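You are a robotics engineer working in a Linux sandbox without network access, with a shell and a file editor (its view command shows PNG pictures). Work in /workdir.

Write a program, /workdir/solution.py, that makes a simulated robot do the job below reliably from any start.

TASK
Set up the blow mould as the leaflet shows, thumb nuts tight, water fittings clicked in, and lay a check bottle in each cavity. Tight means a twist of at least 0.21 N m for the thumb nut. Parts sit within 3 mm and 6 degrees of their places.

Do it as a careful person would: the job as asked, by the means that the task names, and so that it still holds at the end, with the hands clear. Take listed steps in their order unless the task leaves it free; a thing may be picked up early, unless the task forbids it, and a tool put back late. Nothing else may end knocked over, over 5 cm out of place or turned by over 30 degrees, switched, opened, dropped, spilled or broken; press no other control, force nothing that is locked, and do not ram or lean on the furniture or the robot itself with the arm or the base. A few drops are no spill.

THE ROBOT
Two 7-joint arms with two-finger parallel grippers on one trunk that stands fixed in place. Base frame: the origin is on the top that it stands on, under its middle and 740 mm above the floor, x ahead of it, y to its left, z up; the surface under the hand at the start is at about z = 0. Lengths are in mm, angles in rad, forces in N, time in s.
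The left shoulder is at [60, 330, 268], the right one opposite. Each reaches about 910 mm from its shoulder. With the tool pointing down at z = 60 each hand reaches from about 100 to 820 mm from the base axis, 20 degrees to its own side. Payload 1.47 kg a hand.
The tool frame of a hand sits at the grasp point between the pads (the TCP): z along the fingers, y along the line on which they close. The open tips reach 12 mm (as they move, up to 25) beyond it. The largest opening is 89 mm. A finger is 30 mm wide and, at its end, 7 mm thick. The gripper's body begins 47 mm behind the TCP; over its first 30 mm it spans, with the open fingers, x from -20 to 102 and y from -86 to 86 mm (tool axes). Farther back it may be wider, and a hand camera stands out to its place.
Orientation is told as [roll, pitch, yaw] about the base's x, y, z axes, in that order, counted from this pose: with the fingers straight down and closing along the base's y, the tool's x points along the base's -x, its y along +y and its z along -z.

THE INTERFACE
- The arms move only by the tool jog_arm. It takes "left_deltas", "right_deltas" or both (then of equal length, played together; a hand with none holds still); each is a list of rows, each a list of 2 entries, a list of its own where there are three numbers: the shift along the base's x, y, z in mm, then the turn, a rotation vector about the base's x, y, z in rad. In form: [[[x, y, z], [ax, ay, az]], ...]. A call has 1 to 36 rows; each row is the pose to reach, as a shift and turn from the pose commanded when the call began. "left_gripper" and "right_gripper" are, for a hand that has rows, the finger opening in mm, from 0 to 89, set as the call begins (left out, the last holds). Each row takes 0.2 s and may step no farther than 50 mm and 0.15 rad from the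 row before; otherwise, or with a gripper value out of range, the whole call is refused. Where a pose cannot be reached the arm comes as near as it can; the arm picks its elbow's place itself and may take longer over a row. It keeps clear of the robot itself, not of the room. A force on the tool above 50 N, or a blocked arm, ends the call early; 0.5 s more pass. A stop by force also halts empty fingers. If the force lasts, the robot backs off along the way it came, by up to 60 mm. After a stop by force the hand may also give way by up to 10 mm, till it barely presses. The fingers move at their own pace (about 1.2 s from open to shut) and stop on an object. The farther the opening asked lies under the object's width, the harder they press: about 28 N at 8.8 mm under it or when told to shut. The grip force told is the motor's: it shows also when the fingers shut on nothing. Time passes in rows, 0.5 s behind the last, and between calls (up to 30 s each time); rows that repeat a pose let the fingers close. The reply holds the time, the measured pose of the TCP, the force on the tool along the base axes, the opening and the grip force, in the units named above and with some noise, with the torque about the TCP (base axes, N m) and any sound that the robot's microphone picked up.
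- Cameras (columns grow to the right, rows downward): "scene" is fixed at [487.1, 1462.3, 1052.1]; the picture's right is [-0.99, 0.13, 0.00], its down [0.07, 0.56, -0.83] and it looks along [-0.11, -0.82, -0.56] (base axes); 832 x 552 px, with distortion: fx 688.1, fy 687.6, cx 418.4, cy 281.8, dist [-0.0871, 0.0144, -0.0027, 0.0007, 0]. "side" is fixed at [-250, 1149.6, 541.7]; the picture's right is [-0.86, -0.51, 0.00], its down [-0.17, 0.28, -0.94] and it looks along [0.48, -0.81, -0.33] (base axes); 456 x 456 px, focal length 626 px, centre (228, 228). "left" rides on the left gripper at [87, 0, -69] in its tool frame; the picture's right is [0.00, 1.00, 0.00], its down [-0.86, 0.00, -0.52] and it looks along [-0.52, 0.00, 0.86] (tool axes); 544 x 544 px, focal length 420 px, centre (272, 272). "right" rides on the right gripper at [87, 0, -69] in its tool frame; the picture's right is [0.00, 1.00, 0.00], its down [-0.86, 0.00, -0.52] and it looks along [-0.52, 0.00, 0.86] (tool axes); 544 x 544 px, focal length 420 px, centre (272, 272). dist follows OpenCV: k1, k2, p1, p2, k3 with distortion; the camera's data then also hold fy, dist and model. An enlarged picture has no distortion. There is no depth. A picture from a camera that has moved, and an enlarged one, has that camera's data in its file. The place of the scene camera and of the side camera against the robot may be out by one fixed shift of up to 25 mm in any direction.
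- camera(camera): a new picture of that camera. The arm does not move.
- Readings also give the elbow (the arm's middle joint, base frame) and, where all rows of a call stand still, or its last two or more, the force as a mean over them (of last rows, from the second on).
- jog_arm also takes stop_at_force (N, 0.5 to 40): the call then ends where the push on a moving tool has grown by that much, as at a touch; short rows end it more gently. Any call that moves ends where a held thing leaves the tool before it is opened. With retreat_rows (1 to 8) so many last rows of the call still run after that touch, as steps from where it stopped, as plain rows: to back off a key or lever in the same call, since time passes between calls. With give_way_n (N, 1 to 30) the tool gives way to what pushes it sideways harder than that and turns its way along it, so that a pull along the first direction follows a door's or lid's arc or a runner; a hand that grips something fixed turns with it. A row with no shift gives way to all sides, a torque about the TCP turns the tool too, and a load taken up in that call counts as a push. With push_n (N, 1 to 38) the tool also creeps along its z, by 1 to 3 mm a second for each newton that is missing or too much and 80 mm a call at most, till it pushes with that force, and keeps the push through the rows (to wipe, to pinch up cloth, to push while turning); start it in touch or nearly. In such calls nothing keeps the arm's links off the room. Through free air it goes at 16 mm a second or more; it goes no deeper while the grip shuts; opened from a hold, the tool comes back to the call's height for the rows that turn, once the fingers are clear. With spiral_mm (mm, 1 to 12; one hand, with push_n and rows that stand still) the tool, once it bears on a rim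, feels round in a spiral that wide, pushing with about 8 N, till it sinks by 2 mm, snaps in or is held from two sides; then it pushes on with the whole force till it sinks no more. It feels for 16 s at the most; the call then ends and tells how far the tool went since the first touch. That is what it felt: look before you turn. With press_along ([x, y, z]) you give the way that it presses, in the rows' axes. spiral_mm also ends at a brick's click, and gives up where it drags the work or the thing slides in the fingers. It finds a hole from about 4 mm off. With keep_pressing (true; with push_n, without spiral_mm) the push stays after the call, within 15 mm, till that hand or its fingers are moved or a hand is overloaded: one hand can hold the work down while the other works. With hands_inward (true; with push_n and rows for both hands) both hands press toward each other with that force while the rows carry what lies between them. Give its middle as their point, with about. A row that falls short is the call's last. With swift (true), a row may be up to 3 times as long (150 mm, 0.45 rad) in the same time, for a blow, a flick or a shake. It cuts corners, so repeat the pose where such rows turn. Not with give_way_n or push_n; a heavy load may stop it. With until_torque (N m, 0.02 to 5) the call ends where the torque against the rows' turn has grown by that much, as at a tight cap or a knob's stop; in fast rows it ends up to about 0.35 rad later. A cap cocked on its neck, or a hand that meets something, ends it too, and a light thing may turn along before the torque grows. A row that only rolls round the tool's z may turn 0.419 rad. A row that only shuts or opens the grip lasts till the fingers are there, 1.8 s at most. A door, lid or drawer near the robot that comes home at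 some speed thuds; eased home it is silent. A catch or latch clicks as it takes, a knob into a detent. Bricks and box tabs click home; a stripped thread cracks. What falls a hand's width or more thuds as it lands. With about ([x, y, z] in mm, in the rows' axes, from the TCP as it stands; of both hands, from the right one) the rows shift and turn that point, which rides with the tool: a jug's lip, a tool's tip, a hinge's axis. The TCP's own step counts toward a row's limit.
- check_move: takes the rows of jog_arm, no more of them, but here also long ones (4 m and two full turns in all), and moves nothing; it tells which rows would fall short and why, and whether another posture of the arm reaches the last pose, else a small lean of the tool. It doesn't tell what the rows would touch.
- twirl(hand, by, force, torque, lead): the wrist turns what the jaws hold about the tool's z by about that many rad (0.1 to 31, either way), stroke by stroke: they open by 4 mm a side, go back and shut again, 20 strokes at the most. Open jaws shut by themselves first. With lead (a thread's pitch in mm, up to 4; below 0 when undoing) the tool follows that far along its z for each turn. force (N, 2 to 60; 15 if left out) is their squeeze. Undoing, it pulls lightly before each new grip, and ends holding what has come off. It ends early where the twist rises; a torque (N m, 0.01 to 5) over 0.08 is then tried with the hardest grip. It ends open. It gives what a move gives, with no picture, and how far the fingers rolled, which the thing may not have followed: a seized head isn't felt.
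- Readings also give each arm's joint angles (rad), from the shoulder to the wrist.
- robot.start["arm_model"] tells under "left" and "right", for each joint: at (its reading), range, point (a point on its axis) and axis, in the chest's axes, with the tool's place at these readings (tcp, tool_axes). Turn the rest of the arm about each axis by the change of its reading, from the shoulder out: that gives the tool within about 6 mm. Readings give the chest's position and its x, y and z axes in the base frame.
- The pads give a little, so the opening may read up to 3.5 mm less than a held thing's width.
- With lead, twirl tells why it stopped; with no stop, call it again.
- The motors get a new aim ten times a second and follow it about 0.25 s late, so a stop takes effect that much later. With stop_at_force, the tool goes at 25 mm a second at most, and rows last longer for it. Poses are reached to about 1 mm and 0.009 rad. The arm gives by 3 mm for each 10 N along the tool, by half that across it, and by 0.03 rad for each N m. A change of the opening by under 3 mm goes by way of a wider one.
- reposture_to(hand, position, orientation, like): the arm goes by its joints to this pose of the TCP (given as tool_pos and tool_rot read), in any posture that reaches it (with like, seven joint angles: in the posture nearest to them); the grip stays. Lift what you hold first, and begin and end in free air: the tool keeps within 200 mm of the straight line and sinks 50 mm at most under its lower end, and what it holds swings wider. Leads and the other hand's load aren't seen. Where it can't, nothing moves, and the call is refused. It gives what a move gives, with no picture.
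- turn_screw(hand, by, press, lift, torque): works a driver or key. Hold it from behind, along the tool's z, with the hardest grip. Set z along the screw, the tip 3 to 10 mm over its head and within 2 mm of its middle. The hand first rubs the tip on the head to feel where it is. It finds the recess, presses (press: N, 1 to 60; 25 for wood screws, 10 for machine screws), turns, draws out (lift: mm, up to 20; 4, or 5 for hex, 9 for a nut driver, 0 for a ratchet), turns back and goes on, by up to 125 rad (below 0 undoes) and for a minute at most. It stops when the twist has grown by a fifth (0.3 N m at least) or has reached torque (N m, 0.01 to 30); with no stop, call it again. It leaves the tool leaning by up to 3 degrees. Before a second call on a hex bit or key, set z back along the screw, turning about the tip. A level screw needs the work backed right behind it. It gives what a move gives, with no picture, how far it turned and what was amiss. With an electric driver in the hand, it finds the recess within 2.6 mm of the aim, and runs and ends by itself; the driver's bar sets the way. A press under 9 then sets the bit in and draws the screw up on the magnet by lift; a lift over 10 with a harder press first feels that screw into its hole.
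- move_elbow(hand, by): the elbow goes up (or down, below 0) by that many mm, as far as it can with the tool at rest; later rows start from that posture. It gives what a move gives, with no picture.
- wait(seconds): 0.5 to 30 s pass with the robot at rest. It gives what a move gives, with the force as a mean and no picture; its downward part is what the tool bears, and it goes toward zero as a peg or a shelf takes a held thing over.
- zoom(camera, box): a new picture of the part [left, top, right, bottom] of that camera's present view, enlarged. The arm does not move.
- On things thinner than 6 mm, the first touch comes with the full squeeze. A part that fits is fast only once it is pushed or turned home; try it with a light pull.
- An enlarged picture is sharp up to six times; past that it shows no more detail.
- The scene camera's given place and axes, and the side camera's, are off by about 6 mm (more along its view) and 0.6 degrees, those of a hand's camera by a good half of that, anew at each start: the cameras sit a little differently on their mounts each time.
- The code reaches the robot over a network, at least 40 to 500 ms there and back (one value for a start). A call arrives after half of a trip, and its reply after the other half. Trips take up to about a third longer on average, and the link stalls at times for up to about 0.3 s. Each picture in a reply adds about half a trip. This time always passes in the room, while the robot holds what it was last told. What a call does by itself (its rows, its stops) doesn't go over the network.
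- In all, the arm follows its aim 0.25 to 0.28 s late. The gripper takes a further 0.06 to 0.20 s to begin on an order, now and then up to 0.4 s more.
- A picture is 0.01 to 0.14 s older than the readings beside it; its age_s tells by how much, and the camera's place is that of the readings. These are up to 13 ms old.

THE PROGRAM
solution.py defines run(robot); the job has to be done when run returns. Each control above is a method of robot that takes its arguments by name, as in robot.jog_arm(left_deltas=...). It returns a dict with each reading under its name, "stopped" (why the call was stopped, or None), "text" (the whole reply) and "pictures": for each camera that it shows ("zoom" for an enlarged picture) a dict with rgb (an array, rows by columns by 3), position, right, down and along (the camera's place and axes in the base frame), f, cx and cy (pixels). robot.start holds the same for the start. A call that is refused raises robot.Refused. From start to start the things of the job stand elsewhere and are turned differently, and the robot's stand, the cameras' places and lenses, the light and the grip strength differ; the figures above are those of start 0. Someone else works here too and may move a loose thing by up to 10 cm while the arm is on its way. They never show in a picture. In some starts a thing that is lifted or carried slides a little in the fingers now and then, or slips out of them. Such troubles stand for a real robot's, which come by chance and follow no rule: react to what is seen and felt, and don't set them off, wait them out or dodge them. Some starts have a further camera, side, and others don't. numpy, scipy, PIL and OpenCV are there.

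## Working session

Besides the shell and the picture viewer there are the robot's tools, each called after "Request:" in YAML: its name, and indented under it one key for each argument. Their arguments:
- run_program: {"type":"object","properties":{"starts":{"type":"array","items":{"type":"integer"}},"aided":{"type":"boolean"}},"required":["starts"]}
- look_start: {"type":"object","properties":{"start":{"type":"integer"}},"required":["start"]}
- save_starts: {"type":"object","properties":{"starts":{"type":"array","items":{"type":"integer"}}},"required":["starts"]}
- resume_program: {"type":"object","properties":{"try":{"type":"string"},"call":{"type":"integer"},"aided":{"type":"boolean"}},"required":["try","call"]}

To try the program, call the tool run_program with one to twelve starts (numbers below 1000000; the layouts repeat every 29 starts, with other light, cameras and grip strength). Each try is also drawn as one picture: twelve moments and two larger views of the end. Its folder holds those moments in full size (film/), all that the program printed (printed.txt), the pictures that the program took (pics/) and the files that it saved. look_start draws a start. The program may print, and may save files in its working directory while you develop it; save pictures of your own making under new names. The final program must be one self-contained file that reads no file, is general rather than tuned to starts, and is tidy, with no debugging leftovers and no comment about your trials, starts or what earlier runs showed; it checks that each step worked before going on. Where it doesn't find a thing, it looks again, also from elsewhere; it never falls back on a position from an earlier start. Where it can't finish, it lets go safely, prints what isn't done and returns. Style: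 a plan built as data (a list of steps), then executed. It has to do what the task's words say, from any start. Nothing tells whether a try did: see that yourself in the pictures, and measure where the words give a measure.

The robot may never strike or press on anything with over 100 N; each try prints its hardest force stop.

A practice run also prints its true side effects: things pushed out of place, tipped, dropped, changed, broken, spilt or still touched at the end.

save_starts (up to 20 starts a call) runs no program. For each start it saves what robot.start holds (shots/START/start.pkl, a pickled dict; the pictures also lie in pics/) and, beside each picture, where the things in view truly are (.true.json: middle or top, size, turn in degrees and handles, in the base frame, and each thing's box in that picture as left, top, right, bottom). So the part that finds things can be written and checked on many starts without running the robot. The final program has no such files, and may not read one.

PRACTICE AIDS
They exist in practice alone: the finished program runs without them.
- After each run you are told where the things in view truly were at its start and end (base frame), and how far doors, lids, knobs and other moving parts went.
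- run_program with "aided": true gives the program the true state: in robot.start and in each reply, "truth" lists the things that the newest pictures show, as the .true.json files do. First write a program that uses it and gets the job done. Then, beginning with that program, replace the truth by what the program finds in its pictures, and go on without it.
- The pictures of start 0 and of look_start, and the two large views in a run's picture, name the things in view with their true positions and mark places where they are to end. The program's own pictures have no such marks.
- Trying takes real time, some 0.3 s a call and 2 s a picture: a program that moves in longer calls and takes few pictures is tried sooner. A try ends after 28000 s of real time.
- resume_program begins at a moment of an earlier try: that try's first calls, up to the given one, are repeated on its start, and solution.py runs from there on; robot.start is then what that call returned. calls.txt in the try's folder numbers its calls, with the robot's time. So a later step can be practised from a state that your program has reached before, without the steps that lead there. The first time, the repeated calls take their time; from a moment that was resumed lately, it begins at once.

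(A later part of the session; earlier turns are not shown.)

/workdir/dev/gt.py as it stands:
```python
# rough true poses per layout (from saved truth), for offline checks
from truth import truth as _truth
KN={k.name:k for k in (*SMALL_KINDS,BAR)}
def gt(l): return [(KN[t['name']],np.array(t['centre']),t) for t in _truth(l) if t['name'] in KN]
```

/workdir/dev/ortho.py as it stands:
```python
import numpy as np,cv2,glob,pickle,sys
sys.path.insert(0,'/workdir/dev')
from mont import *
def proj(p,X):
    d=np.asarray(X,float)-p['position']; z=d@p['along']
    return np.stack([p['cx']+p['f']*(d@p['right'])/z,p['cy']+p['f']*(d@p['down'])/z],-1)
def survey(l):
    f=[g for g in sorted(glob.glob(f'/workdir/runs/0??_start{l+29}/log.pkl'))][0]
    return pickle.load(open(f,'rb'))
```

View /workdir/v/a.png

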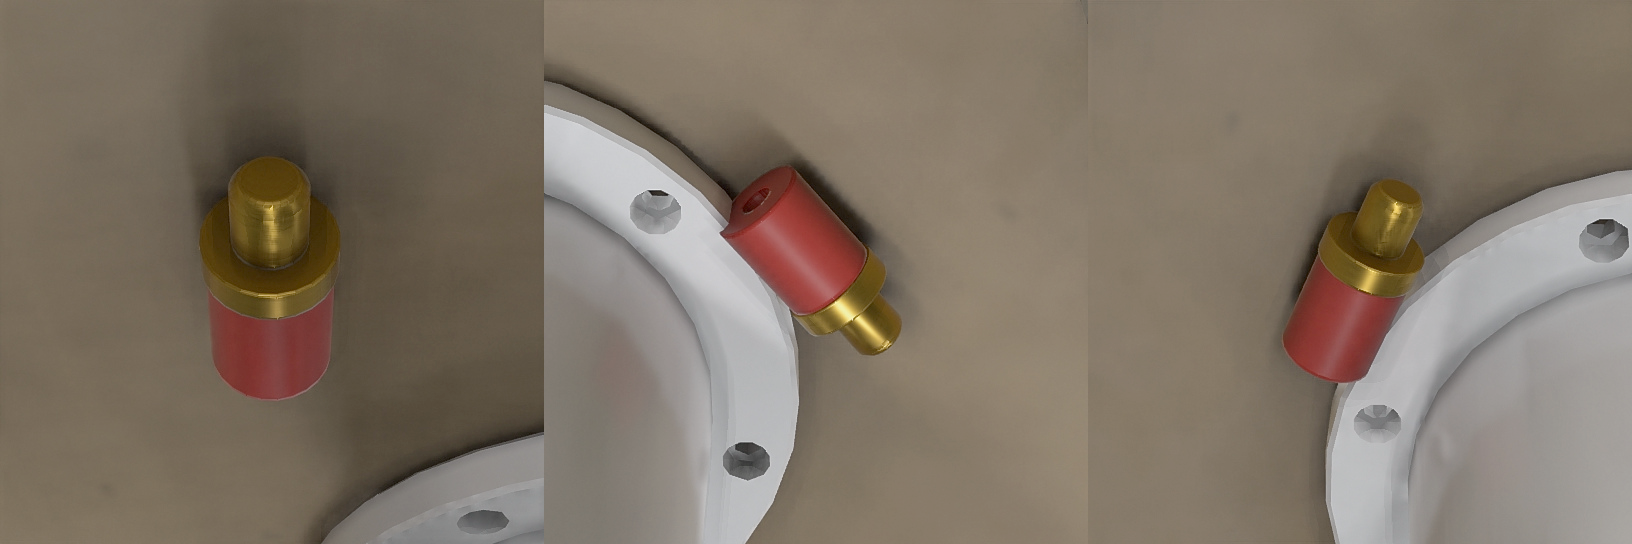

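```bash
cd /workdir; cat dev/x_self.py | head -60; cat dev/t_self.py | head -70; cat dev/t_col.py | head -50
```

```text
import pickle
def rpy(T): return Rotation.from_matrix(T[:3,:3]@HAND_DOWN).as_euler('xyz').tolist()
def run(robot):
    rng=np.random.default_rng(int(abs(robot.start['left_tool_pos'][0])*10)); out=[]
    robot.reposture_to(hand='left',position=[160,700,400],orientation=[0,0,2.0])
    a=Arm(robot.start,'right'); n=0
    while n<45:
        tg=[a.base,a.base,a.base,a.base,np.zeros(3),np.array([60,330.,0])][rng.integers(6)]
        az=rng.uniform(-1.5,.8) if tg[1]<-100 else rng.uniform(-.9,0); out_=np.array([np.cos(az),np.sin(az),0])
        tilt=rng.choice([0,0,.4,.8,1.1]); side=turn(Z*rng.uniform(-1,1))@out_
        T=frame(tg+out_*290+Z*rng.uniform(105,130),turn(np.cross(Z,side)*tilt)@turn(Z*rng.uniform(0,6.28))@HAND_DOWN)
        if apply(T,PALM.skin)[:,2].min()<85: continue
        sw=rng.choice([0,0,.7,-.7,1.3,-1.3]); q,ok=a.solve(T[None],a.seeds(T[None],sw))
        if not ok[0] or a.own_clearance(a.balls(q[0]))<15: continue
        try: r=robot.reposture_to(hand='right',position=T[:3,3].tolist(),orientation=rpy(T),like=q[0].tolist())
        except robot.Refused as e: print('refused',e,a.own_clearance(a.balls(q[0]))); n+=.3; continue
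        q0=r['right_joint angles']; n+=1
        rows=[[(-out_*20*(i+1)).tolist(),[0,0,0]] for i in range(12)]
        c=robot.check_move(right_deltas=rows)['text']
        r=robot.jog_arm(right_deltas=rows,right_gripper=30)
        out.append(dict(T=T,tg=tg,tilt=tilt,q=q[0],q0=q0,q1=r['right_joint angles'],p=r['right_tool_pos'],c=c,text=r['text'],stopped=r['stopped']))
        back=T[:3,3]-r['right_tool_pos']
        robot.jog_arm(right_deltas=[[(back*(i+1)/6).tolist(),[0,0,0]] for i in range(6)])
    pickle.dump((robot.start['arm_model'],robot.start['chest position'],out),open('log.pkl','wb'))
exec(open('/workdir/dev/lib.py').read())
m,c,out=pickle.load(open('runs/017_start0/log.pkl','rb'))
st={'arm_model':m,'chest position':c}; a=Arm(st,'right')
fixed=[Thing(ARM_COLUMN,frame(a.base)),Thing(ARM_COLUMN,frame((60,330,0))),Thing(POLE,frame())]
for o in out:
    q=np.array(o['q1']); B=a.balls(q); i,j=a.ball_pairs; d=norm(B[i]-B[j],axis=1)-a.ball_radii[i]-a.ball_radii[j]; k=d.argmin()
    T=a.pose(q); P=np.vstack([apply(T,PALM.skin),apply(T,fingers(30).shape.skin)]); dist=a.ball_joints>=4
    fx=[min(t.shape.distance(apply(inv(t.pose),P)).min(),(t.shape.distance(apply(inv(t.pose),B[dist]))-a.ball_radii[dist]).min()) for t in fixed]
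    print('tg%4d tilt%.1f'%(o['tg'][1],o['tilt']),'dq%.2f'%abs(o['q']-o['q0']).max(),'r%4d dz%3d'%(norm((o['p']-o['tg'])[:2]),o['p'][2]-o['T'][2,3]),'own%4d (%d,%d)'%(d[k],a.ball_joints[i[k]],a.ball_joints[j[k]]),'fix%4d'%min(fx),np.round(q,1),o['c'][28:36],(o['stopped'] or '')[:60])
exec(open('/workdir/dev/lib.py').read()); exec(open('/workdir/dev/gt.py').read())
from ortho import survey
def chroma(rgb):
    l=np.log(cv2.GaussianBlur(rgb.astype(np.float32),(0,0),.8)+6); return np.dstack([l[...,0]-l[...,1],l[...,2]-l[...,1],l[...,1]])
cols=['base','neck','body','nut','bush','pin','blue','red','bar','table','mould','tray']
ims={k:np.zeros((400,400)) for k in cols}; tabs=[]
for l in range(29):
    S=survey(l); G=gt(l); by=[c for k,c,t in G if k is BOTTLE]; ym=np.mean([c[1] for c in by])+311
    free=grid(steps(140,540,12),steps(ym-620,ym+620,12),[0]); free=free[((free[:,1]>ym+230)|(free[:,1]<ym-470))&(np.min([norm(free-c,axis=1) for k,c,t in G],0)>60)]
    for h in HANDS:
        ps=[p for p in S if p['hand']==h]; C=[chroma(p['rgb']) for p in ps]
        def samp(p,c,P):
            v=View(p); u=v.project(P); u=u[v.holds(u)&(u[:,1]<340)].astype(int); return c[u[:,1],u[:,0]]
        per=[samp(p,c,free) for p,c in zip(ps,C)]
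        if sum(map(len,per))<20: continue
        tab=np.median(np.vstack(per),0); tabs.append(tab)
        if l<3: print([np.median(x,0).round(2).tolist() for x in per if len(x)>10])
        for p,c,f in zip(ps,C,per):
            def add(k,px):
                u=((px[:,0]-tab[0]+1.0)*160).astype(int).clip(0,399); v=((px[:,1]-tab[1]+1.5)*140).astype(int).clip(0,399); np.add.at(ims[k],(v,u),1)
            add('table',f); add('mould',samp(p,c,grid(steps(220,390,9),steps(ym-90,ym+90,9),[40]))); add('tray',samp(p,c,grid(steps(220,400,9),steps(ym-380,ym-250,9),[18])))
            for k,cen,t in G:
                n=[x for x in cols if k.name.startswith(x) or k.name.endswith(x)]
                r=16 if 'insert' in k.name else 6
                if n: add(n[0],samp(p,c,cen+grid(steps(-r,r,1.5),steps(-r,r,1.5),[4])))
print(np.percentile(tabs,[0,10,50,90,100],axis=0))
out=[]
for k,h in ims.items():
    g=cv2.GaussianBlur(h,(0,0),1.2); g=(255*(g/g.max())**.3).astype(np.uint8); im=np.dstack([g]*3)
    for u in np.arange(-1,1.5,.25): im[:,int((u+1)*160),2]=255 if u==0 else 150
    for v in np.arange(-1.5,1.3,.25): im[int((v+1.5)*140),:,2]=255 if v==0 else 150
    cv2.putText(im,k,(5,20),0,.7,(255,255,0),2); out.append(im)
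mont(out,4,sz=340)
```

```bash
cd /workdir; cat dev/t_drop.py; cat dev/x_work.py | head -120; cat dev/build.py
```

```text
# drop parts at random, settle them quasi-statically, and see whether the planner can take them
__name__='x'; exec(open('/workdir/dev/t_tmp.py').read())
from scipy.optimize import minimize
import re,os
def settle_pose(kind,pose,room,rng):
    sh=kind.shape; skin=sh.skin[::max(1,len(sh.skin)//260)]; skin=np.vstack([skin,sh.corners[::max(1,len(sh.corners)//120)]]); skin=skin[sh.distance(skin)<.1]
    def parts(p):
        m=apply(p,sh.middle); return [(inv(t.pose),t.shape) for t in room.things if t.shape.bulk_distance(apply(inv(t.pose),m))<sh.radius+25]
    def pen(p,near):
        s=apply(p,skin); d=s[:,2]
        for b,h in near: d=np.minimum(d,h.distance(apply(b,s)))
        return d
    near=parts(pose)
    for _ in range(200):
        d=pen(pose,near).min()
        if d<.2: break
        pose=shifted(pose,-Z*max(d*.9,.3)); near=parts(pose)
    for k in (1,1,5,5,20):
        near=parts(pose); m=apply(pose,sh.middle)
        P=lambda x: shifted(turned(pose,x[3:]/sh.radius,m),x[:3])
        f=lambda x: x[2]+k*np.sum(np.minimum(pen(P(x),near),0)**2)/3+.004*x@x
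        pose=P(minimize(f,np.zeros(6),method='L-BFGS-B',options=dict(maxiter=60,eps=1e-3)).x)
    return shifted(pose,Z*max(0,-pen(pose,parts(pose)).min()))
def case(seed):
    rng=np.random.default_rng(seed)
    runs=[r for r in sorted(glob.glob('/workdir/runs/034_*')+glob.glob('/workdir/runs/029_*'))]
    r=runs[rng.integers(len(runs))]; st=re.findall(r'== STEP (.*) call (\d+)',open(r+'/verbose.txt').read())
    name,call=st[rng.integers(len(st))]; step=[s for s in PLAN if s.name==name][0]
    run=os.path.basename(r); rig,eyes,P=setup(run,int(call)); d=pickle.load(open('%s/snap%s.pkl'%(r,call),'rb'))
    for t,x in zip(rig.room.things,d['room']): t.placed=x[2]
    goal=eyes.mould.pose@step.place; loose=[t for t in rig.room.all_of(step.kind) if not t.placed]
    if not loose: return None
    th=min(loose,key=lambda t:norm((t.pose-goal)[:3,3])); rig.room.things.remove(th)
    u=rng.random(); share=0 if u<.55 else 1 if u>.85 else rng.random()
    xy=th.middle*(1-share)+apply(goal,th.shape.middle)*share+rng.normal(size=3)*(18 if not th.kind.is_round else 30)
    spin=turn(rng.normal(size=3)*(.35 if not th.kind.is_round or th.kind is BOTTLE else .9))@th.pose[:3,:3]
    pose=frame(np.array([*xy[:2],150])-spin@th.shape.middle,spin)
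    f='/workdir/v/drops/%d.npy'%seed
    if not os.path.exists(f): np.save(f,settle_pose(th.kind,pose,rig.room,rng))
    th.pose=np.load(f)
    if th.middle[2]>90: return None
    rig.room.things.append(th)
    return run,call,rig,eyes,P,th,step,goal,share
def attempt(eyes,th,step,goal,depth=0):
    P=Planner(eyes,th,[]); ends=shifted(goal,Z*step.drop)@np.array(step.kind.likes)
    if P.direct(ends,axial=step.kind is NUT): return 'direct'
    m=P.by_way_of_bench()
    if not m:
        t=time.time(); s=P.shove()
        if s:
            d=(s.end-s.start)[:3,3]; p0=th.pose; th.pose=shifted(p0,d-3*unit(d)); th.pose=settle_pose(th.kind,th.pose,eyes.room,None) if depth<2 else th.pose
            return 'shove c%.1f %s %.0fs > '%(s.cost,d.round(),time.time()-t)+(attempt(eyes,th,step,goal,depth+1) if depth<2 else 'NONE')
    return 'bench'+' endwise'*int(abs(m.grip.pose[2,1])>.9)+' %.1f'%m.cost if m else 'NONE'
if sys.argv[0].endswith('t_drop.py'):
  for seed in eval(sys.argv[1]):
    t=time.time(); c=case(seed)
    if c is None: continue
    run,call,rig,eyes,P,th,step,goal,share=c; t1=time.time()
    print(seed,run,call,th.kind.name,'share %.1f'%share,th.middle.round(0),'in mould',apply(inv(eyes.mould.pose),th.middle).round(0),'tilt %.0f'%np.degrees(angle(th.pose[:3,:3]@th.kind.rests[0],Z)),attempt(eyes,th,step,goal),'%.0f+%.0fs'%(t1-t,time.time()-t1),flush=True)
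exec(open('/workdir/dev/x_log.py').read())
import resource,traceback,re,sys,io
VERB=open('verbose.txt','w')
def vp(*a): print(*a,file=VERB,flush=True)
NC=[0]; TRUTH={}
class Spy:
    def __init__(s,r): s.r=r; s.start=r.start; s.Refused=r.Refused
    def __getattr__(s,n):
        f=getattr(s.r,n)
        def g(**k):
            try: out=f(**k)
            except s.Refused as e:
                r=W[0].rig; vp('   REFUSED',n,r.hand,'from',r.joints(),r.tool()[:3,3],'to',np.array(k.get('like',0)),np.array(k.get('position',0)),'gap',r.gap,'held',r.held and r.held.kind.name,e); raise
            NC[0]+=1
            if NC[0]==1700: raise RuntimeError('call cap')
            if 'truth' in out: TRUTH['now']=out['truth']
            if n in('jog_arm','twirl','reposture_to'):
                h=W[0].rig.hand; d=k.get(h+'_deltas'); opts={a:b for a,b in k.items() if not a.endswith('_deltas') and a not in('like','orientation','position','hand')}
                extra=[l.replace('the force on the tool changed by as much as was asked; the commanded pose now lies on the row\'s line, as far along as the tool got','touch') for l in out['text'].split('\n') if l.strip() and 'joints allow' not in l and not l.startswith(HANDS[h=='left']+'_') and not re.match(r'(t|left_\w+( angles)?|right_\w+( angles)?|chest \w+):',l)]
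                vp('   #%d'%NC[0],n[:5],h[0],np.round(d[-1][0],1) if d else '',len(d) if d else '',opts or '','->',np.array(out[h+'_tool_pos']),'E',(np.array(out[h+'_tool_pos'])-(W[0].rig.aim[:3,3]+d[-1][0] if d else k.get('position',out[h+'_tool_pos']))).round(1),'F',np.array(out[h+'_contact_force']),'gap',out[h+'_finger_gap'],' | '.join(extra)[:400])
            return out
        return g
W=[]
def wrap(cls,name,after):
    f=getattr(cls,name)
    def g(self,*a,**k):
        pre=self.rig.grasp.copy() if self.rig.grasp is not None else None; t=time.time()
        r=f(self,*a,**k); after(self,a,r,pre,time.time()-t); return r
    setattr(cls,name,g)
def tilt(p): return np.degrees(np.arccos(np.clip(-p[2,2],-1,1)))
def a_direct(s,a,m,pre,t):
    if m: vp(' move',s.kind.name,s.thing.middle.round(),'w%.0f'%m.grip.width,'%s c%.1f(%.1f %.1f %.1f) tilt %.0f->%.0f open %.0f tip %s end %s %.0fs'%(m.hand,m.cost,m.grip.cost,m.start.cost,m.end.cost,tilt(m.start.place@m.grip.pose),tilt(m.end.place@m.grip.pose),m.start.opening-m.grip.width,(m.grip.pose[:3,3]+tip(m.grip.width)*m.grip.pose[:3,2]).round(0),m.end.place[:3,3].round(0),t))
wrap(Planner,'direct',a_direct)
wrap(Planner,'shove',lambda s,a,m,pre,t: print(' SHOVE',s.kind.name,s.thing.middle.round(),m and (m.hand,'c%.1f'%m.cost,m.start[:3,3].round(),(m.end-m.start)[:3,3].round(),'tilt %.0f'%tilt(m.start)),'%.0fs'%t))
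_fm=Eyes.follow_moved
def fm(s,views):
    before={t:t.pose for t in s.room.things}; _fm(s,views)
    for t,p in before.items():
        if t not in s.room.things: vp('  FORGOT',t.kind.name,t.middle.round(),'views',[v.n for v in views])
        elif t.pose is not p: vp('  FOLLOWED',t.kind.name,(t.pose-p)[:3,3].round(),'%.2f'%yaw_of(t.pose@inv(p)),'views',[v.n for v in views])
Eyes.follow_moved=fm
def a_sight(s,a,r,pre,t):
    vp('  sight v%d'%r.views[0].n,a[0].kind.name,'shift',r.middle-a[0].middle,'turn %.3f'%mismatch(r.kind,r.pose,a[0].pose)[1],'merit %.2f'%r.merit); LOG.setdefault('sights',[]).append((r.views[0].n,r.kind.name,a[0].pose,r.pose,[(x.kind.name,x.pose) for x in s.room.besides(a[0])]))
wrap(Eyes,'sight',a_sight)
_agree=agreement; LAST=[]
def agreement(*a,**k):
    r=_agree(*a,**k); LAST.append(r); del LAST[:-3]; return r
_cg=Eyes.check_grasp
def true_near(th):
    c=[t for t in TRUTH.get('now') or [] if t.get('name')==th.kind.name and 'centre' in t]
    if not c: return None
    return min(c,key=lambda t:norm(np.array(t['centre'])-th.middle))
def cg(s):
    pre=s.rig.grasp.copy(); th=s.rig.held; room=[(x.kind.name,x.pose) for x in s.room.besides(th)]
    try: _cg(s)
    finally:
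        tool=LASTV[0].tool; d=inv(s.rig.grasp)@pre; m=apply(inv(pre),th.shape.middle); t=true_near(th)
        tr='' if not t else 'true slide %s tilt %s'%(apply(inv(tool),t['centre'])-m,t.get('tilt'))
        p1=tool@inv(s.rig.grasp)
        vp('  grasp v%d'%(len(LOG['views'])-1),th.kind.name,'slide',apply(d,m)-m,'turn',(rotvec(d[:3,:3])*1000).round(),'agree %.2f'%_agree(th.shape,p1,[LASTV[0]],s.room.besides(th)),tr); LOG.setdefault('grasps',[]).append((len(LOG['views'])-1,th.kind.name,tool@inv(pre),p1,room))
Eyes.check_grasp=cg
LASTV=[None]; _v2=Rig.view
def v2(s,*a,**k): LASTV[0]=_v2(s,*a,**k); return LASTV[0]
Rig.view=v2
_ms=Eyes.measure
def ms(s,th,views=()):
    p0=th.pose; r=_ms(s,th,views); t=true_near(th); m0=apply(p0,th.shape.middle)
    vp('  measure v%d'%(len(LOG['views'])-1),th.kind.name,'off',th.middle-m0,'turn %.3f'%mismatch(th.kind,th.pose,p0)[1],'merit %.2f'%r,'' if not t else 'true off %s tilt %s'%(t['centre']-m0,t.get('tilt')))
    LOG.setdefault('sights',[]).append((len(LOG['views'])-1,th.kind.name,p0,th.pose,[(x.kind.name,x.pose) for x in s.room.besides(th)])); return r
Eyes.measure=ms
wrap(Worker,'feel_for_bottle',lambda s,a,r,pre,t: vp('  feel',r,'excess %.1f'%(a[1].pose[2,3]-s.goal(a[0])[2,3])))
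wrap(Eyes,'mould_error',lambda s,a,r,pre,t: vp('  mould v%d'%(len(LOG['views'])-1),'vs own',apply(r@s.mould.pose@inv(s.mould_for[s.rig.hand]),a[0])-a[0],'vs mean',apply(r,a[0])-a[0],'yaw %.1f'%(1000*yaw_of(r)),'agree %.2f'%LAST[-1]))
_print=print
def print(*a,**k):
    if 'file' in k: return _print(*a,**k)
    vp(*a)
    if not str(a[0]).startswith('  identify'): _print('#%d'%NC[0],*a,**k)
_co=Worker.carry_out
def snap(w): pickle.dump(dict(room=[(x.kind.name,x.pose,x.placed,x.merit) for x in w.room.things],cams={h:vars(c) for h,c in w.rig.cameras.items()},mf=w.eyes.mould_for,bench=w.eyes.bench,aims=w.rig.aims,hand=w.rig.hand,parked=w.rig.parked,fitted={k:w.room.things.index(t) for k,t in w.fitted.items()},start={k:W[1][k] for k in('arm_model','chest position')},call=NC[0],tool=w.rig.tool()),open('snap%d.pkl'%NC[0],'wb'))
def co(s,step):
    if 'surveyed' not in LOG: LOG['surveyed']=[(x.kind.name,x.pose) for x in s.room.things]; LOG['bench']=s.eyes.bench
    vp('== STEP',step.name,'call',NC[0],'real %.0f'%(time.time()-T0)); snap(s); _co(s,step)
Worker.carry_out=co
_init=Worker.__init__
def init(s,robot):
    W.append(s); W.append(robot.start)
    import os
    if 'arm_model' not in robot.start or robot.start['t']>1:
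        kinds={k.name:k for k in (*SMALL_KINDS,BAR,MOULD,TRAY,BAR_REST,LEAFLET,ARM_COLUMN,POLE)}
        d=pickle.load(open(open('/workdir/dev/resume.txt').read().strip(),'rb')); robot.start={**robot.start,**d['start']}; W[1]=robot.start
        robot.start['pictures']={h:dict(position=[0,0,0],right=X,down=Y,along=Z) for h in HANDS}
        _init(s,robot); s.room.things[:]=[Thing(kinds[n],p,placed=pl,merit=m) for n,p,pl,m in d['room']]
        for h,c in d['cams'].items(): vars(s.rig.cameras[h]).update(c)
        s.eyes.mould=s.room.all_of(MOULD)[0]; s.eyes.mould_for=d['mf']; s.eyes.bench=d['bench']; s.rig.hand=d['hand']; s.rig.parked=set(); NC[0]=d['call']
        s.fitted={k:s.room.things[i] for k,i in d['fitted'].items()}; s.eyes.survey=lambda:None; s.fastened=set(s.fitted)
        co0=Worker.carry_out; Worker.carry_out=lambda self,st: None if st.name in self.fitted else co0(self,st)
    else: _init(s,robot)
Worker.__init__=init
_run=run
def run(robot):
    try: _run(Spy(robot))
    except Exception: print(traceback.format_exc())
    finally: save(W[0].rig)
    _print(' '*1200); _print('fitted',len(W[0].fitted),'calls',NC[0],'views',len(LOG['views']),'real %.0f cpu %.0f mem %d'%(time.time()-T0,time.process_time(),resource.getrusage(0).ru_maxrss/1000))
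import glob,sys
def source(): return '\n\n'.join(open(f).read().rstrip('\n')+'\n' for f in sorted(glob.glob('/workdir/dev/src/*.py')))
if __name__=='__main__':
    s=source()
    if len(sys.argv)>1: s+="\nexec(open('/workdir/dev/%s').read())\n"%sys.argv[1]
    import re
    for _ in range(3): s=re.sub(r"^exec\(open\('(/workdir/dev/\w+\.py)'\)\.read\(\)\)",lambda m:open(m[1]).read(),s,flags=re.M)
    open('/workdir/solution.py','w').write(s); print(len(s.split('\n')),'lines')
```

```bash
cd /workdir; cat dev/ed.py; cat dev/src/10_geometry.py; cat dev/src/60_look.py
```

```text
def sub(p,old,new):
    import glob
    if '/' not in p: p=glob.glob('/workdir/dev/src/%s*'%p)[0]
    s=open(p).read(); assert s.count(old)==1,(p,old,s.count(old)); open(p,'w').write(s.replace(old,new))
def cut(p,a,b,new):
    import glob
    if '/' not in p: p=glob.glob('/workdir/dev/src/%s*'%p)[0]
    s=open(p).read(); assert s.count(a)==1,(a,s.count(a)); i=s.index(a); j=len(s) if b is None else s.index(b,i+1); open(p,'w').write(s[:i]+new+s[j:])
"""Set up the blow mould as its leaflet shows. Lengths in mm, angles in rad, forces in N.

The hand cameras are calibrated on the mould. Every thing is then found by fitting the edges of
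its model to pictures, and the same models keep the hands clear of the room. PLAN, at the end,
lists the steps.
"""
import contextlib
import functools
import itertools
import warnings
from collections import namedtuple
from dataclasses import dataclass

import cv2
import numpy as np
from numpy.lib.stride_tricks import sliding_window_view
from numpy.linalg import inv, norm
from scipy.optimize import least_squares
from scipy.spatial.transform import Rotation

X, Y, Z = np.eye(3)
HANDS = ("left", "right")
warnings.filterwarnings("ignore", "Gimbal lock")    # a level hand has many sets of angles, and any will do


class Trouble(Exception):
    """Something did not go as it should."""


class Refusal(Trouble):
    """The robot refused a call, and did not move."""


# ---------------------------------------------------------------- poses

def turn(rotvec):
    return Rotation.from_rotvec(rotvec).as_matrix()


def rotvec(matrix):
    return Rotation.from_matrix(matrix).as_rotvec()


def frame(origin=(0, 0, 0), axes=np.eye(3)):
    pose = np.eye(4)
    pose[:3, :3], pose[:3, 3] = axes, origin
    return pose


def apply(pose, points):
    """Points moved by a pose, or by each of a stack of poses."""
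    moved = np.asarray(points, float) @ np.swapaxes(pose[..., :3, :3], -1, -2)
    return moved + (pose[:3, 3] if pose.ndim == 2 else pose[..., None, :3, 3])


def shifted(pose, by):
    pose = pose.copy()
    pose[..., :3, 3] += by
    return pose


def trail(pose, way, lengths):
    """A stack of copies of a pose, shifted along a direction by each of the lengths."""
    return shifted(np.tile(pose, (len(lengths), 1, 1)), np.outer(lengths, way))


def turned(pose, by, about):
    spin = turn(by)
    return frame(about + spin @ (pose[:3, 3] - about), spin @ pose[:3, :3])


def between(a, b, share=0.5):
    spin = rotvec(b[:3, :3] @ a[:3, :3].T)
    return shifted(turned(a, share * spin, a[:3, 3]), share * (b - a)[:3, 3])


def unit(v):
    v = np.asarray(v, float)
    return v / np.maximum(norm(v, axis=-1, keepdims=True), 1e-9)


def angle(a, b):
    return float(np.arccos(np.clip(unit(a) @ unit(b), -1, 1)))


def swing(a, b):
    """The shortest rotation vector that takes direction a to direction b."""
    axis = np.cross(a, b)
    if norm(axis) < 1e-9:
        axis = np.cross(a, X if abs(a[0]) < 0.9 else Y)
    return unit(axis) * angle(a, b)


def yaw_of(pose):
    return float(np.arctan2(pose[1, 0], pose[0, 0]))


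def grid(xs, ys, zs):
    return np.stack(np.meshgrid(xs, ys, zs, indexing="ij"), -1).reshape(-1, 3).astype(float)


def steps(low, high, pitch):
    return np.linspace(low, high, int(np.ceil((high - low) / pitch)) + 1)


def sphere(count):
    """Evenly spread directions."""
    k = np.arange(count)
    z, t = 1 - (2 * k + 1) / count, k * np.pi * (3 - np.sqrt(5))
    return np.column_stack([np.sqrt(1 - z ** 2) * np.cos(t), np.sqrt(1 - z ** 2) * np.sin(t), z])


def circle(count):
    return (np.arange(count) + 0.5) * 2 * np.pi / count


# ---------------------------------------------------------------- shapes

def line(a, b, pitch):
    """Points along a straight edge, each followed by its direction."""
    a, b = np.asarray(a, float), np.asarray(b, float)
    count = max(1, round(norm(b - a) / pitch))
    points = a + np.outer((np.arange(count) + 0.5) / count, b - a)
    return np.hstack([points, np.tile(unit(b - a), (count, 1))])


def ring(centre, radius, pitch, u=X, v=Y):
    t = circle(max(12, round(2 * np.pi * radius / pitch)))[:, None]
    return np.hstack([centre + radius * (np.cos(t) * u + np.sin(t) * v), np.cos(t) * v - np.sin(t) * u])


class Box:
    def __init__(self, xs, ys, zs):
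        self.low, self.high = np.sort([xs, ys, zs]).T.astype(float)
        self.corners = grid(xs, ys, zs)

    def distance(self, points):
        over = np.maximum(self.low - points, points - self.high)
        a, b, c = over[..., 0], over[..., 1], over[..., 2]
        outside = np.sqrt(np.maximum(a, 0) ** 2 + np.maximum(b, 0) ** 2 + np.maximum(c, 0) ** 2)
        return outside + np.minimum(np.maximum(np.maximum(a, b), c), 0)

    def edges(self, pitch):
        return [line(a, b, pitch) for a, b in itertools.combinations(self.corners, 2) if (a != b).sum() == 1]

    def limbs(self, eye, pitch):
        return []

    def skin(self, pitch):
        points = grid(*(steps(a, b, pitch) for a, b in zip(self.low, self.high)))
        return points[self.distance(points) > -1e-6]


class Cone:
    """A cylinder or truncated cone from height h0 (radius r0) to h1 (radius r1) along an axis."""

    def __init__(self, h0, h1, r0, r1=None, at=(0, 0, 0), axis=Z):
        self.h0, self.h1, self.r0, self.r1 = h0, h1, r0, r0 if r1 is None else r1
        self.at, self.axis, self.u, self.v = np.asarray(at, float), axis, np.roll(axis, 1), np.roll(axis, 2)
        self.ends = [(self.at + self.h0 * axis, self.r0), (self.at + self.h1 * axis, self.r1)]
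        self.corners = np.vstack(self.edges(2.5))[:, :3]

    def distance(self, points):
        d = points - self.at
        h = d @ self.axis
        radial = np.hypot(d @ self.u, d @ self.v) - np.interp(h, (self.h0, self.h1), (self.r0, self.r1))
        axial = np.maximum(self.h0 - h, h - self.h1)
        return np.hypot(np.maximum(radial, 0), np.maximum(axial, 0)) + np.minimum(np.maximum(radial, axial), 0)

    def edges(self, pitch):
        return [ring(centre, radius, pitch, self.u, self.v) for centre, radius in self.ends]

    def limbs(self, eye, pitch):
        """The two lines along which the mantle turns away from the eye."""
        d = eye - self.at
        radius = self.r0 + (self.r1 - self.r0) * (d @ self.axis - self.h0) / (self.h1 - self.h0)
        off_axis = np.hypot(d @ self.u, d @ self.v)
        if abs(radius) >= off_axis:
            return []
        middle, half = np.arctan2(d @ self.v, d @ self.u), np.arccos(radius / off_axis)
        ways = [np.cos(t) * self.u + np.sin(t) * self.v for t in (middle - half, middle + half)]
        return [line(*(centre + r * way for centre, r in self.ends), pitch) for way in ways]

    def skin(self, pitch):
        heights = steps(self.h0, self.h1, pitch)
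        radii = np.interp(heights, (self.h0, self.h1), (self.r0, self.r1))
        return np.vstack([ring(self.at + h * self.axis, r, pitch, self.u, self.v)[:, :3]
                          for h, r in zip(heights, radii)])


def lathe(profile, **where):
    """Cones through the (height, radius) points of a profile."""
    return [Cone(h0, h1, r0, r1, **where) for (h0, r0), (h1, r1) in zip(profile, profile[1:]) if h1 > h0]


class Shape:
    """Solids less hollows, with the edges that a camera can see of them."""

    def __init__(self, solids, hollows=(), marks=(), pitch=2.0, clear=False):
        self.solids, self.hollows, self.pitch, self.clear = solids, hollows, pitch, clear
        self.corners = np.vstack([s.corners for s in solids])
        self.low, self.high = self.corners.min(0), self.corners.max(0)
        self.middle = (self.low + self.high) / 2
        self.radius = norm(self.corners - self.middle, axis=1).max()
        edges = np.vstack([e for piece in (*solids, *hollows) for e in piece.edges(pitch)])
        edges = edges[np.unique(edges[:, :3].round(2), axis=0, return_index=True)[1]]
        self.creases = np.vstack([edges[self.is_crease(edges)], *marks])
        self.skin = np.vstack([s.skin(max(3.0, 1.5 * pitch)) for s in solids])
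        self.skin = self.skin[self.distance(self.skin) < 0.05]

    def bulk_distance(self, points):
        return np.minimum.reduce([s.distance(points) for s in self.solids])

    def distance(self, points):
        d = self.bulk_distance(points)
        for hollow in self.hollows:
            d = np.maximum(d, -hollow.distance(points))
        return d

    def is_crease(self, edges):
        u = unit(np.cross(edges[:, 3:], (0.31, 0.53, 0.79)))[:, None]
        v, t = np.cross(edges[:, None, 3:], u), circle(48)[:, None]
        filled = (self.distance(edges[:, None, :3] + 0.15 * (np.cos(t) * u + np.sin(t) * v)) < 0).mean(1)
        return (abs(filled - 0.5) > 0.08) & (abs(filled - 0.5) < 0.45)

    def hides(self, points, eye):
        """Which points the shape hides from the eye, all in its own frame."""
        ways = unit(eye - points)
        nearest = ((self.middle - points) * ways).sum(1)
        near = norm(points + nearest[:, None] * ways - self.middle, axis=1) < self.radius + 0.1
        hidden = np.zeros(len(points), bool)
        along = np.maximum(0.4, nearest - self.radius)
        end = np.minimum(nearest + self.radius, norm(eye - points, axis=1))
        active = np.flatnonzero(near & (along < end))
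        while len(active):
            d = self.distance(points[active] + along[active, None] * ways[active])
            hidden[active] = d < -0.02
            along[active] += np.maximum(d, np.minimum(0.6 * along[active], 2.5))
            active = active[~hidden[active] & (along[active] < end[active])]
        return hidden

    def outline(self, eye):
        """The edge points, with their directions, that an eye in the shape's frame sees."""
        edges = np.vstack([self.creases, *(e for s in self.solids for e in s.limbs(eye, self.pitch))])
        if self.clear:
            edges = edges[~self.hides(edges[:, :3], 2 * edges[:, :3] - eye)]
        return edges[~self.hides(edges[:, :3], eye)]
# ---------------------------------------------------------------- looking about

def looking_poses(point, distances, leans, yaws):
    """Tool poses whose camera looks at a point, leaning from the vertical by each of the leans."""
    poses = []
    for distance, lean, yaw in itertools.product(distances, leans, yaws):
        camera = frame(axes=turn(Z * yaw) @ turn(Y * (0.545 - lean)) @ HAND_DOWN) @ frame(axes=CAMERA[:3, :3])
        poses.append(shifted(camera, point - distance * camera[:3, 2]) @ inv(CAMERA))
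    return np.array(poses)


class Eyes:
    """Finds things with the hand cameras and keeps the room up to date."""

    def __init__(self, rig):
        self.rig, self.room, self.bench, self.mould = rig, rig.room, None, None
        self.doubts = []
        self.mould_for = {}     # the mould's pose by each arm's own measure

    def go_look(self, poses, costs, hands=HANDS):
        """Bring a hand to the best of some looking poses, and open its fingers out of the picture."""
        rig = self.rig
        clear = (rig.hand_clearance(poses, WIDEST) > 14) & (apply(poses, PALM.skin)[..., 2].min(1) > CRUISE + 60)
        rig.reach(poses, np.where(clear, costs, np.inf), hands)
        if rig.gap < WIDEST - 3:
            rig.jaws(WIDEST)

    def look_at(self, point, half, earlier=(), hands=HANDS, distance=320, lean=0.55, ignore=()):
        """A picture of half mm around a point, from a side that the earlier views did not have."""
        poses = looking_poses(point, [distance], (0.25, 0.545, 0.8), circle(12))
        eyes = (poses @ CAMERA)[:, :3, 3]
        marks = point + np.vstack([8 * sphere(8), ring(0 * Z, 20, 12)[:, :3]])
        marks = marks[self.room.distance(marks, ignore) > 0]
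        seen = in_sight(np.tile(marks, (len(eyes), 1)), np.repeat(eyes, len(marks), 0), self.room.besides(*ignore))
        costs = 0.3 * (~seen).reshape(len(eyes), -1).sum(1) + 1.5 * abs(np.arccos(unit(eyes - point)[:, 2]) - lean)
        for view in earlier:
            costs += 3 * np.maximum(0, 0.8 - np.arccos(np.clip(unit(eyes - point) @ unit(view.eye - point), -1, 1)))
        self.go_look(poses, costs, hands)
        return self.rig.view(point, half)

    def look_down(self, x, y, height=500.0, yaw=0.0):
        """A wide picture of the bench around a spot."""
        leans, yaws = (0, 0.2, 0.4), yaw + np.array([0, 0.3, -0.3, 0.7, -0.7, 1.5, -1.5, np.pi])
        costs = np.add.outer(4 * np.array(leans), 1.5 * abs(yaws - yaw)).ravel()
        self.go_look(looking_poses(np.array([x, y, 0.0]), [height], leans, yaws), costs,
                     [HANDS[y < 0]] if self.mould is None else HANDS)
        return self.rig.view()

    def fit_flat(self, kind, pose, views, span, yaw=0.04):
        """How well, and at what level pose within span mm and a yaw of a guess, a large thing suits the views."""
        others = [thing for thing in self.room.things if thing.kind is not kind or kind is BAR]
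        near = [shifted(turned(pose, Z * t, pose[:3, 3]), shift) for t in steps(-yaw, yaw, 0.04)
                for shift in grid(*[steps(-span, span, 4)] * 2, [0])]
        pose = scan(kind.shape, pose, np.array(near), views, 2.5, others)
        pose = refine(kind.shape, pose, views, ON_LEVEL, others, (6, 4, 3))
        return agreement(kind.shape, pose, views, others, 2.5), pose

    def find_flat(self, overview, kind, height, level=0.0):
        """Add the large flat thing whose top, at that height, shows in the overview as a grey oblong."""
        top = kind.shape.solids[0]
        for spot in overview.oblongs(*(top.high - top.low)[:2], height, self.room.all_of(MOULD, TRAY, BAR)):
            fits = [self.fit_flat(kind, spot @ frame(Z * level, turn(Z * yaw)), overview.views, 24)
                    for yaw in ((0,) if kind is BAR else (0, np.pi))]
            score, pose = max(fits, key=lambda fit: fit[0])
            if score > 0.55:
                self.room.things.append(Thing(kind, pose))
                return self.room.things[-1]
        return None

    def calibrate(self, wide_views):
        """Fit the mounts of both cameras, and the mould's pose, to pictures of the mould."""
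        spots = ((0, 100, 0.25), (-40, 0, 0.8), (40, -60, 0.545), (0, 0, 0.25), (-30, 60, 0.545), (0, -90, 0.545))
        for hand, side in zip(HANDS[::-1], SIDES[::-1]):
            views, wide = [], [view for view in wide_views if view.camera is self.rig.cameras[hand]]
            for x, y, lean in spots:
                point = apply(self.mould.pose, (x, side * y, MOULD_TOP + 10))
                views.append(self.look_at(point, 200, views, [hand], distance=260, lean=lean))
                pose = adjust_camera(MOULD.shape, self.mould.pose, views + wide) if len(views) > 2 else None
                if pose is not None and sum(agreement(MOULD.shape, pose, [view]) > 0.5 for view in views) > 2:
                    self.mould_for[hand] = pose
                    break
            else:
                raise Trouble(f"the {hand} camera's pictures of the mould do not agree")
        self.mould.pose = between(*self.mould_for.values())

    def survey(self):
        """Find the mould, calibrate the cameras on it, and find everything else."""
        views = [self.look_down(290, y) for y in (-130, 130)]
        for view in views:
            view.camera.tint = bench_tint([view])
        for more in ((), (-380, 380), (0,)):
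            views += [self.look_down(330, y) for y in more]
            self.mould = self.find_flat(Overview(views), MOULD, MOULD_TOP)
            if self.mould:
                break
        else:
            raise Trouble("the mould is not to be seen")
        middle = self.mould.pose[1, 3]
        views += [self.look_down(310, middle + y) for y in (500, 250, 0, -250, -500)]
        for camera in self.rig.cameras.values():
            camera.tint = bench_tint([view for view in views if view.camera is camera])
        behind = frame(self.mould.pose[:3, 3] + 260 * X, LEAFLET_LEAN)
        leaflet = Thing(LEAFLET, self.fit_flat(LEAFLET, behind, views, 40)[1])
        self.room.things.append(leaflet)
        self.calibrate(views)
        leaflet.pose = self.fit_flat(LEAFLET, leaflet.pose, views, 12)[1]
        self.bench = Overview(views).bench()
        self.gather(views)
        self.search()

    def missing(self):
        return [kind for kind in (*SMALL_KINDS, BAR) if len(self.room.all_of(kind)) < kind.count]

    def look_over(self, spots):
        """Take wide pictures from some spots, and bring the room up to date by them."""
        views = []
        for spot in spots:
            with contextlib.suppress(Trouble):
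                views.append(self.look_down(*spot))
        if views:
            self.follow_moved(views)
            self.gather(views)

    def look_around(self, point):
        self.look_over([(np.clip(point[0], 200, 500), point[1] + y, 450, 0) for y in (-70, 70)])

    def search(self, near=None):
        """Look over the bench, first near a point, until no part is missing. In the end the doubtful ones count."""
        if near is not None and self.missing():
            self.look_around(near)
        ys = self.mould.pose[1, 3] + np.array([500, 250, 0, -250, -500])
        for spots in ([(310, y, 500, 0) for y in ys],
                      [(x, y, 400, yaw) for x, yaw in ((170, 1.5), (470, -1.5)) for y in ys]):
            if self.missing():
                self.look_over(spots)
        for thing in sorted(self.doubts, key=lambda doubt: -doubt.merit):
            if thing.kind in self.missing() and self.room.touch(thing) > -3:
                self.room.things.append(thing)
        self.doubts = []

    def follow_moved(self, views):
        """Follow the stands if they have been pushed, and forget loose things that are no longer in their places."""
        for thing in self.room.all_of(LEAFLET, BAR_REST):
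            before = agreement(thing.shape, thing.pose, views, self.room.besides(thing), 2.5)
            score, pose = self.fit_flat(thing.kind, thing.pose, views, 48, 0.4) if before < 0.6 else (0, None)
            if score > max(0.55, before + 0.15):
                thing.pose = pose
        for thing in self.room.all_of(*SMALL_KINDS, BAR, TRAY):
            others, marks = self.room.besides(thing), apply(thing.pose, thing.shape.skin[::5])
            clear = [view for view in views if view.sees(marks, others).mean() > 0.6
                     and not robot_mask(view)[view.silhouette([thing])].any()]
            if clear and not thing.placed and agreement(thing.shape, thing.pose, clear, others, 1.2) < 0.25:
                self.room.things.remove(thing)

    def find_again(self, thing):
        """Look for a thing where it last was, and then farther off."""
        self.room.things = self.room.besides(thing)
        last = self.resting_point(np.linspace(thing.middle, thing.middle * (1, 1, 0), 60))
        found = thing.kind in self.missing() and self.check_lead([thing.kind], last)
        if found:
            found.rechecked = norm(found.middle - thing.middle) < 3
        self.search(last)

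    def inspect(self, kinds, point):
        """Look at a point from two or three sides, and tell what is there."""
        radius, views, thing = max(kind.shape.radius for kind in kinds), [], None
        for lean in (0.55, 0.55, 0.25):
            aim = thing.middle if thing else point
            views.append(self.look_at(aim, 28 + radius, views, [self.rig.hand] if views else HANDS, lean=lean))
            if len(views) > 1:
                thing = identify(kinds, point, views, self.room)
                if thing and thing.merit > CERTAIN and thing.is_level:
                    break
        return thing

    def check_lead(self, kinds, point):
        """Add the thing that is at a point to the room, or keep it in mind if it is doubtful."""
        with contextlib.suppress(Trouble):
            thing = self.inspect(kinds, point)
            if thing and thing.merit > LIKELY:
                self.room.things.append(thing)
                return thing
            self.doubts += [thing] if thing else []
        return None

    def gather_flat(self, views):
        """Find the tray with its bottles, and the bars on their rest."""
        overview = Overview(views)
        tray = not self.room.all_of(TRAY) and self.find_flat(overview, TRAY, TRAY_TOP)
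        while BAR in self.missing() and not self.room.all_of(BAR_REST) and self.find_flat(overview, BAR, 20, level=16):
            bars = self.room.all_of(BAR)
            if len(bars) == BAR.count:
                rest = frame((bars[0].middle + bars[1].middle) * (0.5, 0.5, 0), bars[0].pose[:3, :3])
                rest = refine(BAR_REST.shape, rest, views, ON_LEVEL, bars, (5, 3, 2))
                self.room.things.append(Thing(BAR_REST, rest))
        for y in (-40, 40):
            if tray and BOTTLE in self.missing():
                self.check_lead([BOTTLE], apply(tray.pose, (73, y, 42)))

    def gather_bottles(self, views):
        """Inspect the few places that look most like a bottle."""
        leads = [lead for view in views for lead in bottle_leads(view, self.room, self.bench)]
        for _ in range(4):
            if leads and BOTTLE in self.missing():
                point = max(leads, key=lambda lead: lead.merit).middle
                leads = [lead for lead in leads if norm(lead.middle - point) > 30]
                self.check_lead([BOTTLE], point)

    def gather(self, views):
        """Inspect what the views show besides the known things, until no part is missing."""
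        self.gather_flat(views)
        if BOTTLE in self.missing():
            self.gather_bottles(views)
        masks = [unexplained(view, self.room, self.bench) for view in views]
        for cue in masks[0]:
            duds = []
            while len(duds) < 5:
                kinds = [kind for kind in self.missing() if cue in (kind.colour, "sharp")]
                leads = [(area, self.aim_point(view, pixel)) for view, mask in zip(views, masks)
                         for area, pixel in blobs(view, mask[cue]) if kinds and area > 30]
                leads = [lead for lead in leads if all(norm(lead[1] - dud) > 20 for dud in duds)]
                if not leads:
                    break
                point = max(leads, key=lambda lead: lead[0])[1]
                thing = self.check_lead(kinds, point)
                if thing is None:
                    duds.append(point)
                    continue
                for view, mask in zip(views, masks):
                    covered = view.silhouette([thing], 5)
                    for layer in mask.values():
                        layer &= ~covered

    def resting_point(self, points):
        """The first of some falling points at which a small thing would lie on what is there."""
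        below = points - Z * 17
        return points[np.argmax(self.room.distance(below, self.room.all_of(ARM_COLUMN, POLE, LEAFLET)) < 0)]

    def aim_point(self, view, pixel):
        return self.resting_point(view.on_level(np.tile(pixel, (40, 1)), np.linspace(100, 0, 40)[:, None]))

    # ---- close looks from where the hand is

    def slid(self, thing, views, span):
        """The pose that suits the views best of those to which a thing may have slid by up to span mm."""
        shifts = grid(*[steps(-span, span, 1)] * 2, [0])
        near = shifted(np.tile(thing.pose, (len(shifts), 1, 1)), shifts)
        return scan(thing.shape, thing.pose, near, views, 0.7, self.room.besides(thing))

    def sight(self, thing, span):
        """The thing as one picture shows it within span mm of where it is taken to be, with its merit."""
        view, others = self.rig.view(thing.middle, thing.shape.radius + span + 8), self.room.besides(thing)
        fits = [refine(thing.shape, pose, [view], ON_LEVEL, others, (1.6, 1.0, 0.6, 0.4))
                for pose in (thing.pose, self.slid(thing, [view], span))]
        scores = [agreement(thing.shape, pose, [view], others, 0.5) for pose in fits]
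        better = int(scores[1] > scores[0] + 0.03)
        return Thing(thing.kind, fits[better], (view,), scores[better])

    def measure(self, thing, views=()):
        """Fit a thing, near where it is taken to be, to pictures from two sides. Gives how well they agree."""
        views, others = list(views), self.room.besides(thing)
        while len(views) < 2:
            views.append(self.look_at(thing.middle, thing.shape.radius + 14, views,
                                      [self.rig.hand] if views else HANDS, distance=240, ignore=[thing]))
        guesses = [thing.pose, shifted(thing.pose, 4 * Z), shifted(thing.pose, 9 * Z), self.slid(thing, views, 14)]
        fits = [refine(thing.shape, pose, views, ANYHOW, others) for pose in guesses]
        scores = [agreement(thing.shape, pose, views, others, 0.5) - 0.03 * (i > 0) for i, pose in enumerate(fits)]
        thing.pose = fits[np.argmax(scores)]
        return max(scores)

    def check_grasp(self):
        """Measure how the held thing sits in the fingers.

        A slide along the line of sight hardly shows, so it is believed only on strong evidence.
        """
        rig, thing, shape = self.rig, self.rig.held, self.rig.held.shape
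        view, others = rig.view(thing.middle, shape.radius + 14), self.room.besides(thing)
        gripped, closing = view.tool @ inv(rig.grasp), view.tool[:3, 1]
        middle, pads = apply(gripped, shape.middle), apply(view.tool, Z * (tip(rig.gap) - 6))
        ray = unit(np.cross(closing, np.cross(middle - view.eye, closing)))
        axes = np.column_stack([np.cross(closing, ray), closing, ray])
        slides, guesses = grid(steps(-14, 14, 0.7), [0], (-7, 0, 7)) @ axes.T, [gripped]
        for turns in ([0], steps(-0.3, 0.3, 0.06)):
            near = [shifted(np.tile(turned(gripped, closing * t, pads), (len(slides), 1, 1)), slides) for t in turns]
            scanned = scan(shape, gripped, np.vstack(near), [view], 0.6, others)
            depth = (apply(scanned, shape.middle) - middle) @ ray
            guesses += [shifted(scanned, ray * (along - depth)) for along in steps(-12, 12, 2)]
        freedom = np.kron(np.eye(2), axes) @ np.diag([1.0, 0.5, 0, 0.004, 0.05, 0.004])
        fits = []
        for pose in guesses:
            pose = refine(shape, pose, [view], freedom, others, (1.6, 1.0, 0.6, 0.4, 0.3))
            across, _, along = abs((apply(pose, shape.middle) - middle) @ axes)
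            doubt = 0.04 * bool(fits) + 0.005 * across + along * (0.035 if across < 1.5 else 0.01)
            doubt += 0.5 * norm(rotvec(pose[:3, :3] @ gripped[:3, :3].T))
            fits.append((agreement(shape, pose, [view], others) - doubt, pose))
        score, pose = max(fits, key=lambda fit: fit[0])
        if score < 0.35:
            raise Trouble(f"the {thing.kind.name} does not sit in the fingers as it should")
        rig.grasp = inv(pose) @ view.tool
        thing.pose = rig.tool() @ inv(rig.grasp)

    def mould_error(self, point):
        """The correction that a picture from here gives for places on the mould near a point."""
        view, others = self.rig.view(point, 90), self.room.besides(self.mould)
        known = self.mould_for[self.rig.hand]
        pose = refine(MOULD.shape, known, [view], ON_LEVEL / 8, others, (1.6, 1.0, 0.6, 0.4))
        is_sound = norm(apply(pose @ inv(known), point) - point) < 2.5 and agreement(
            MOULD.shape, pose, [view], others) > 0.4
        return (pose if is_sound else known) @ inv(self.mould.pose)
```

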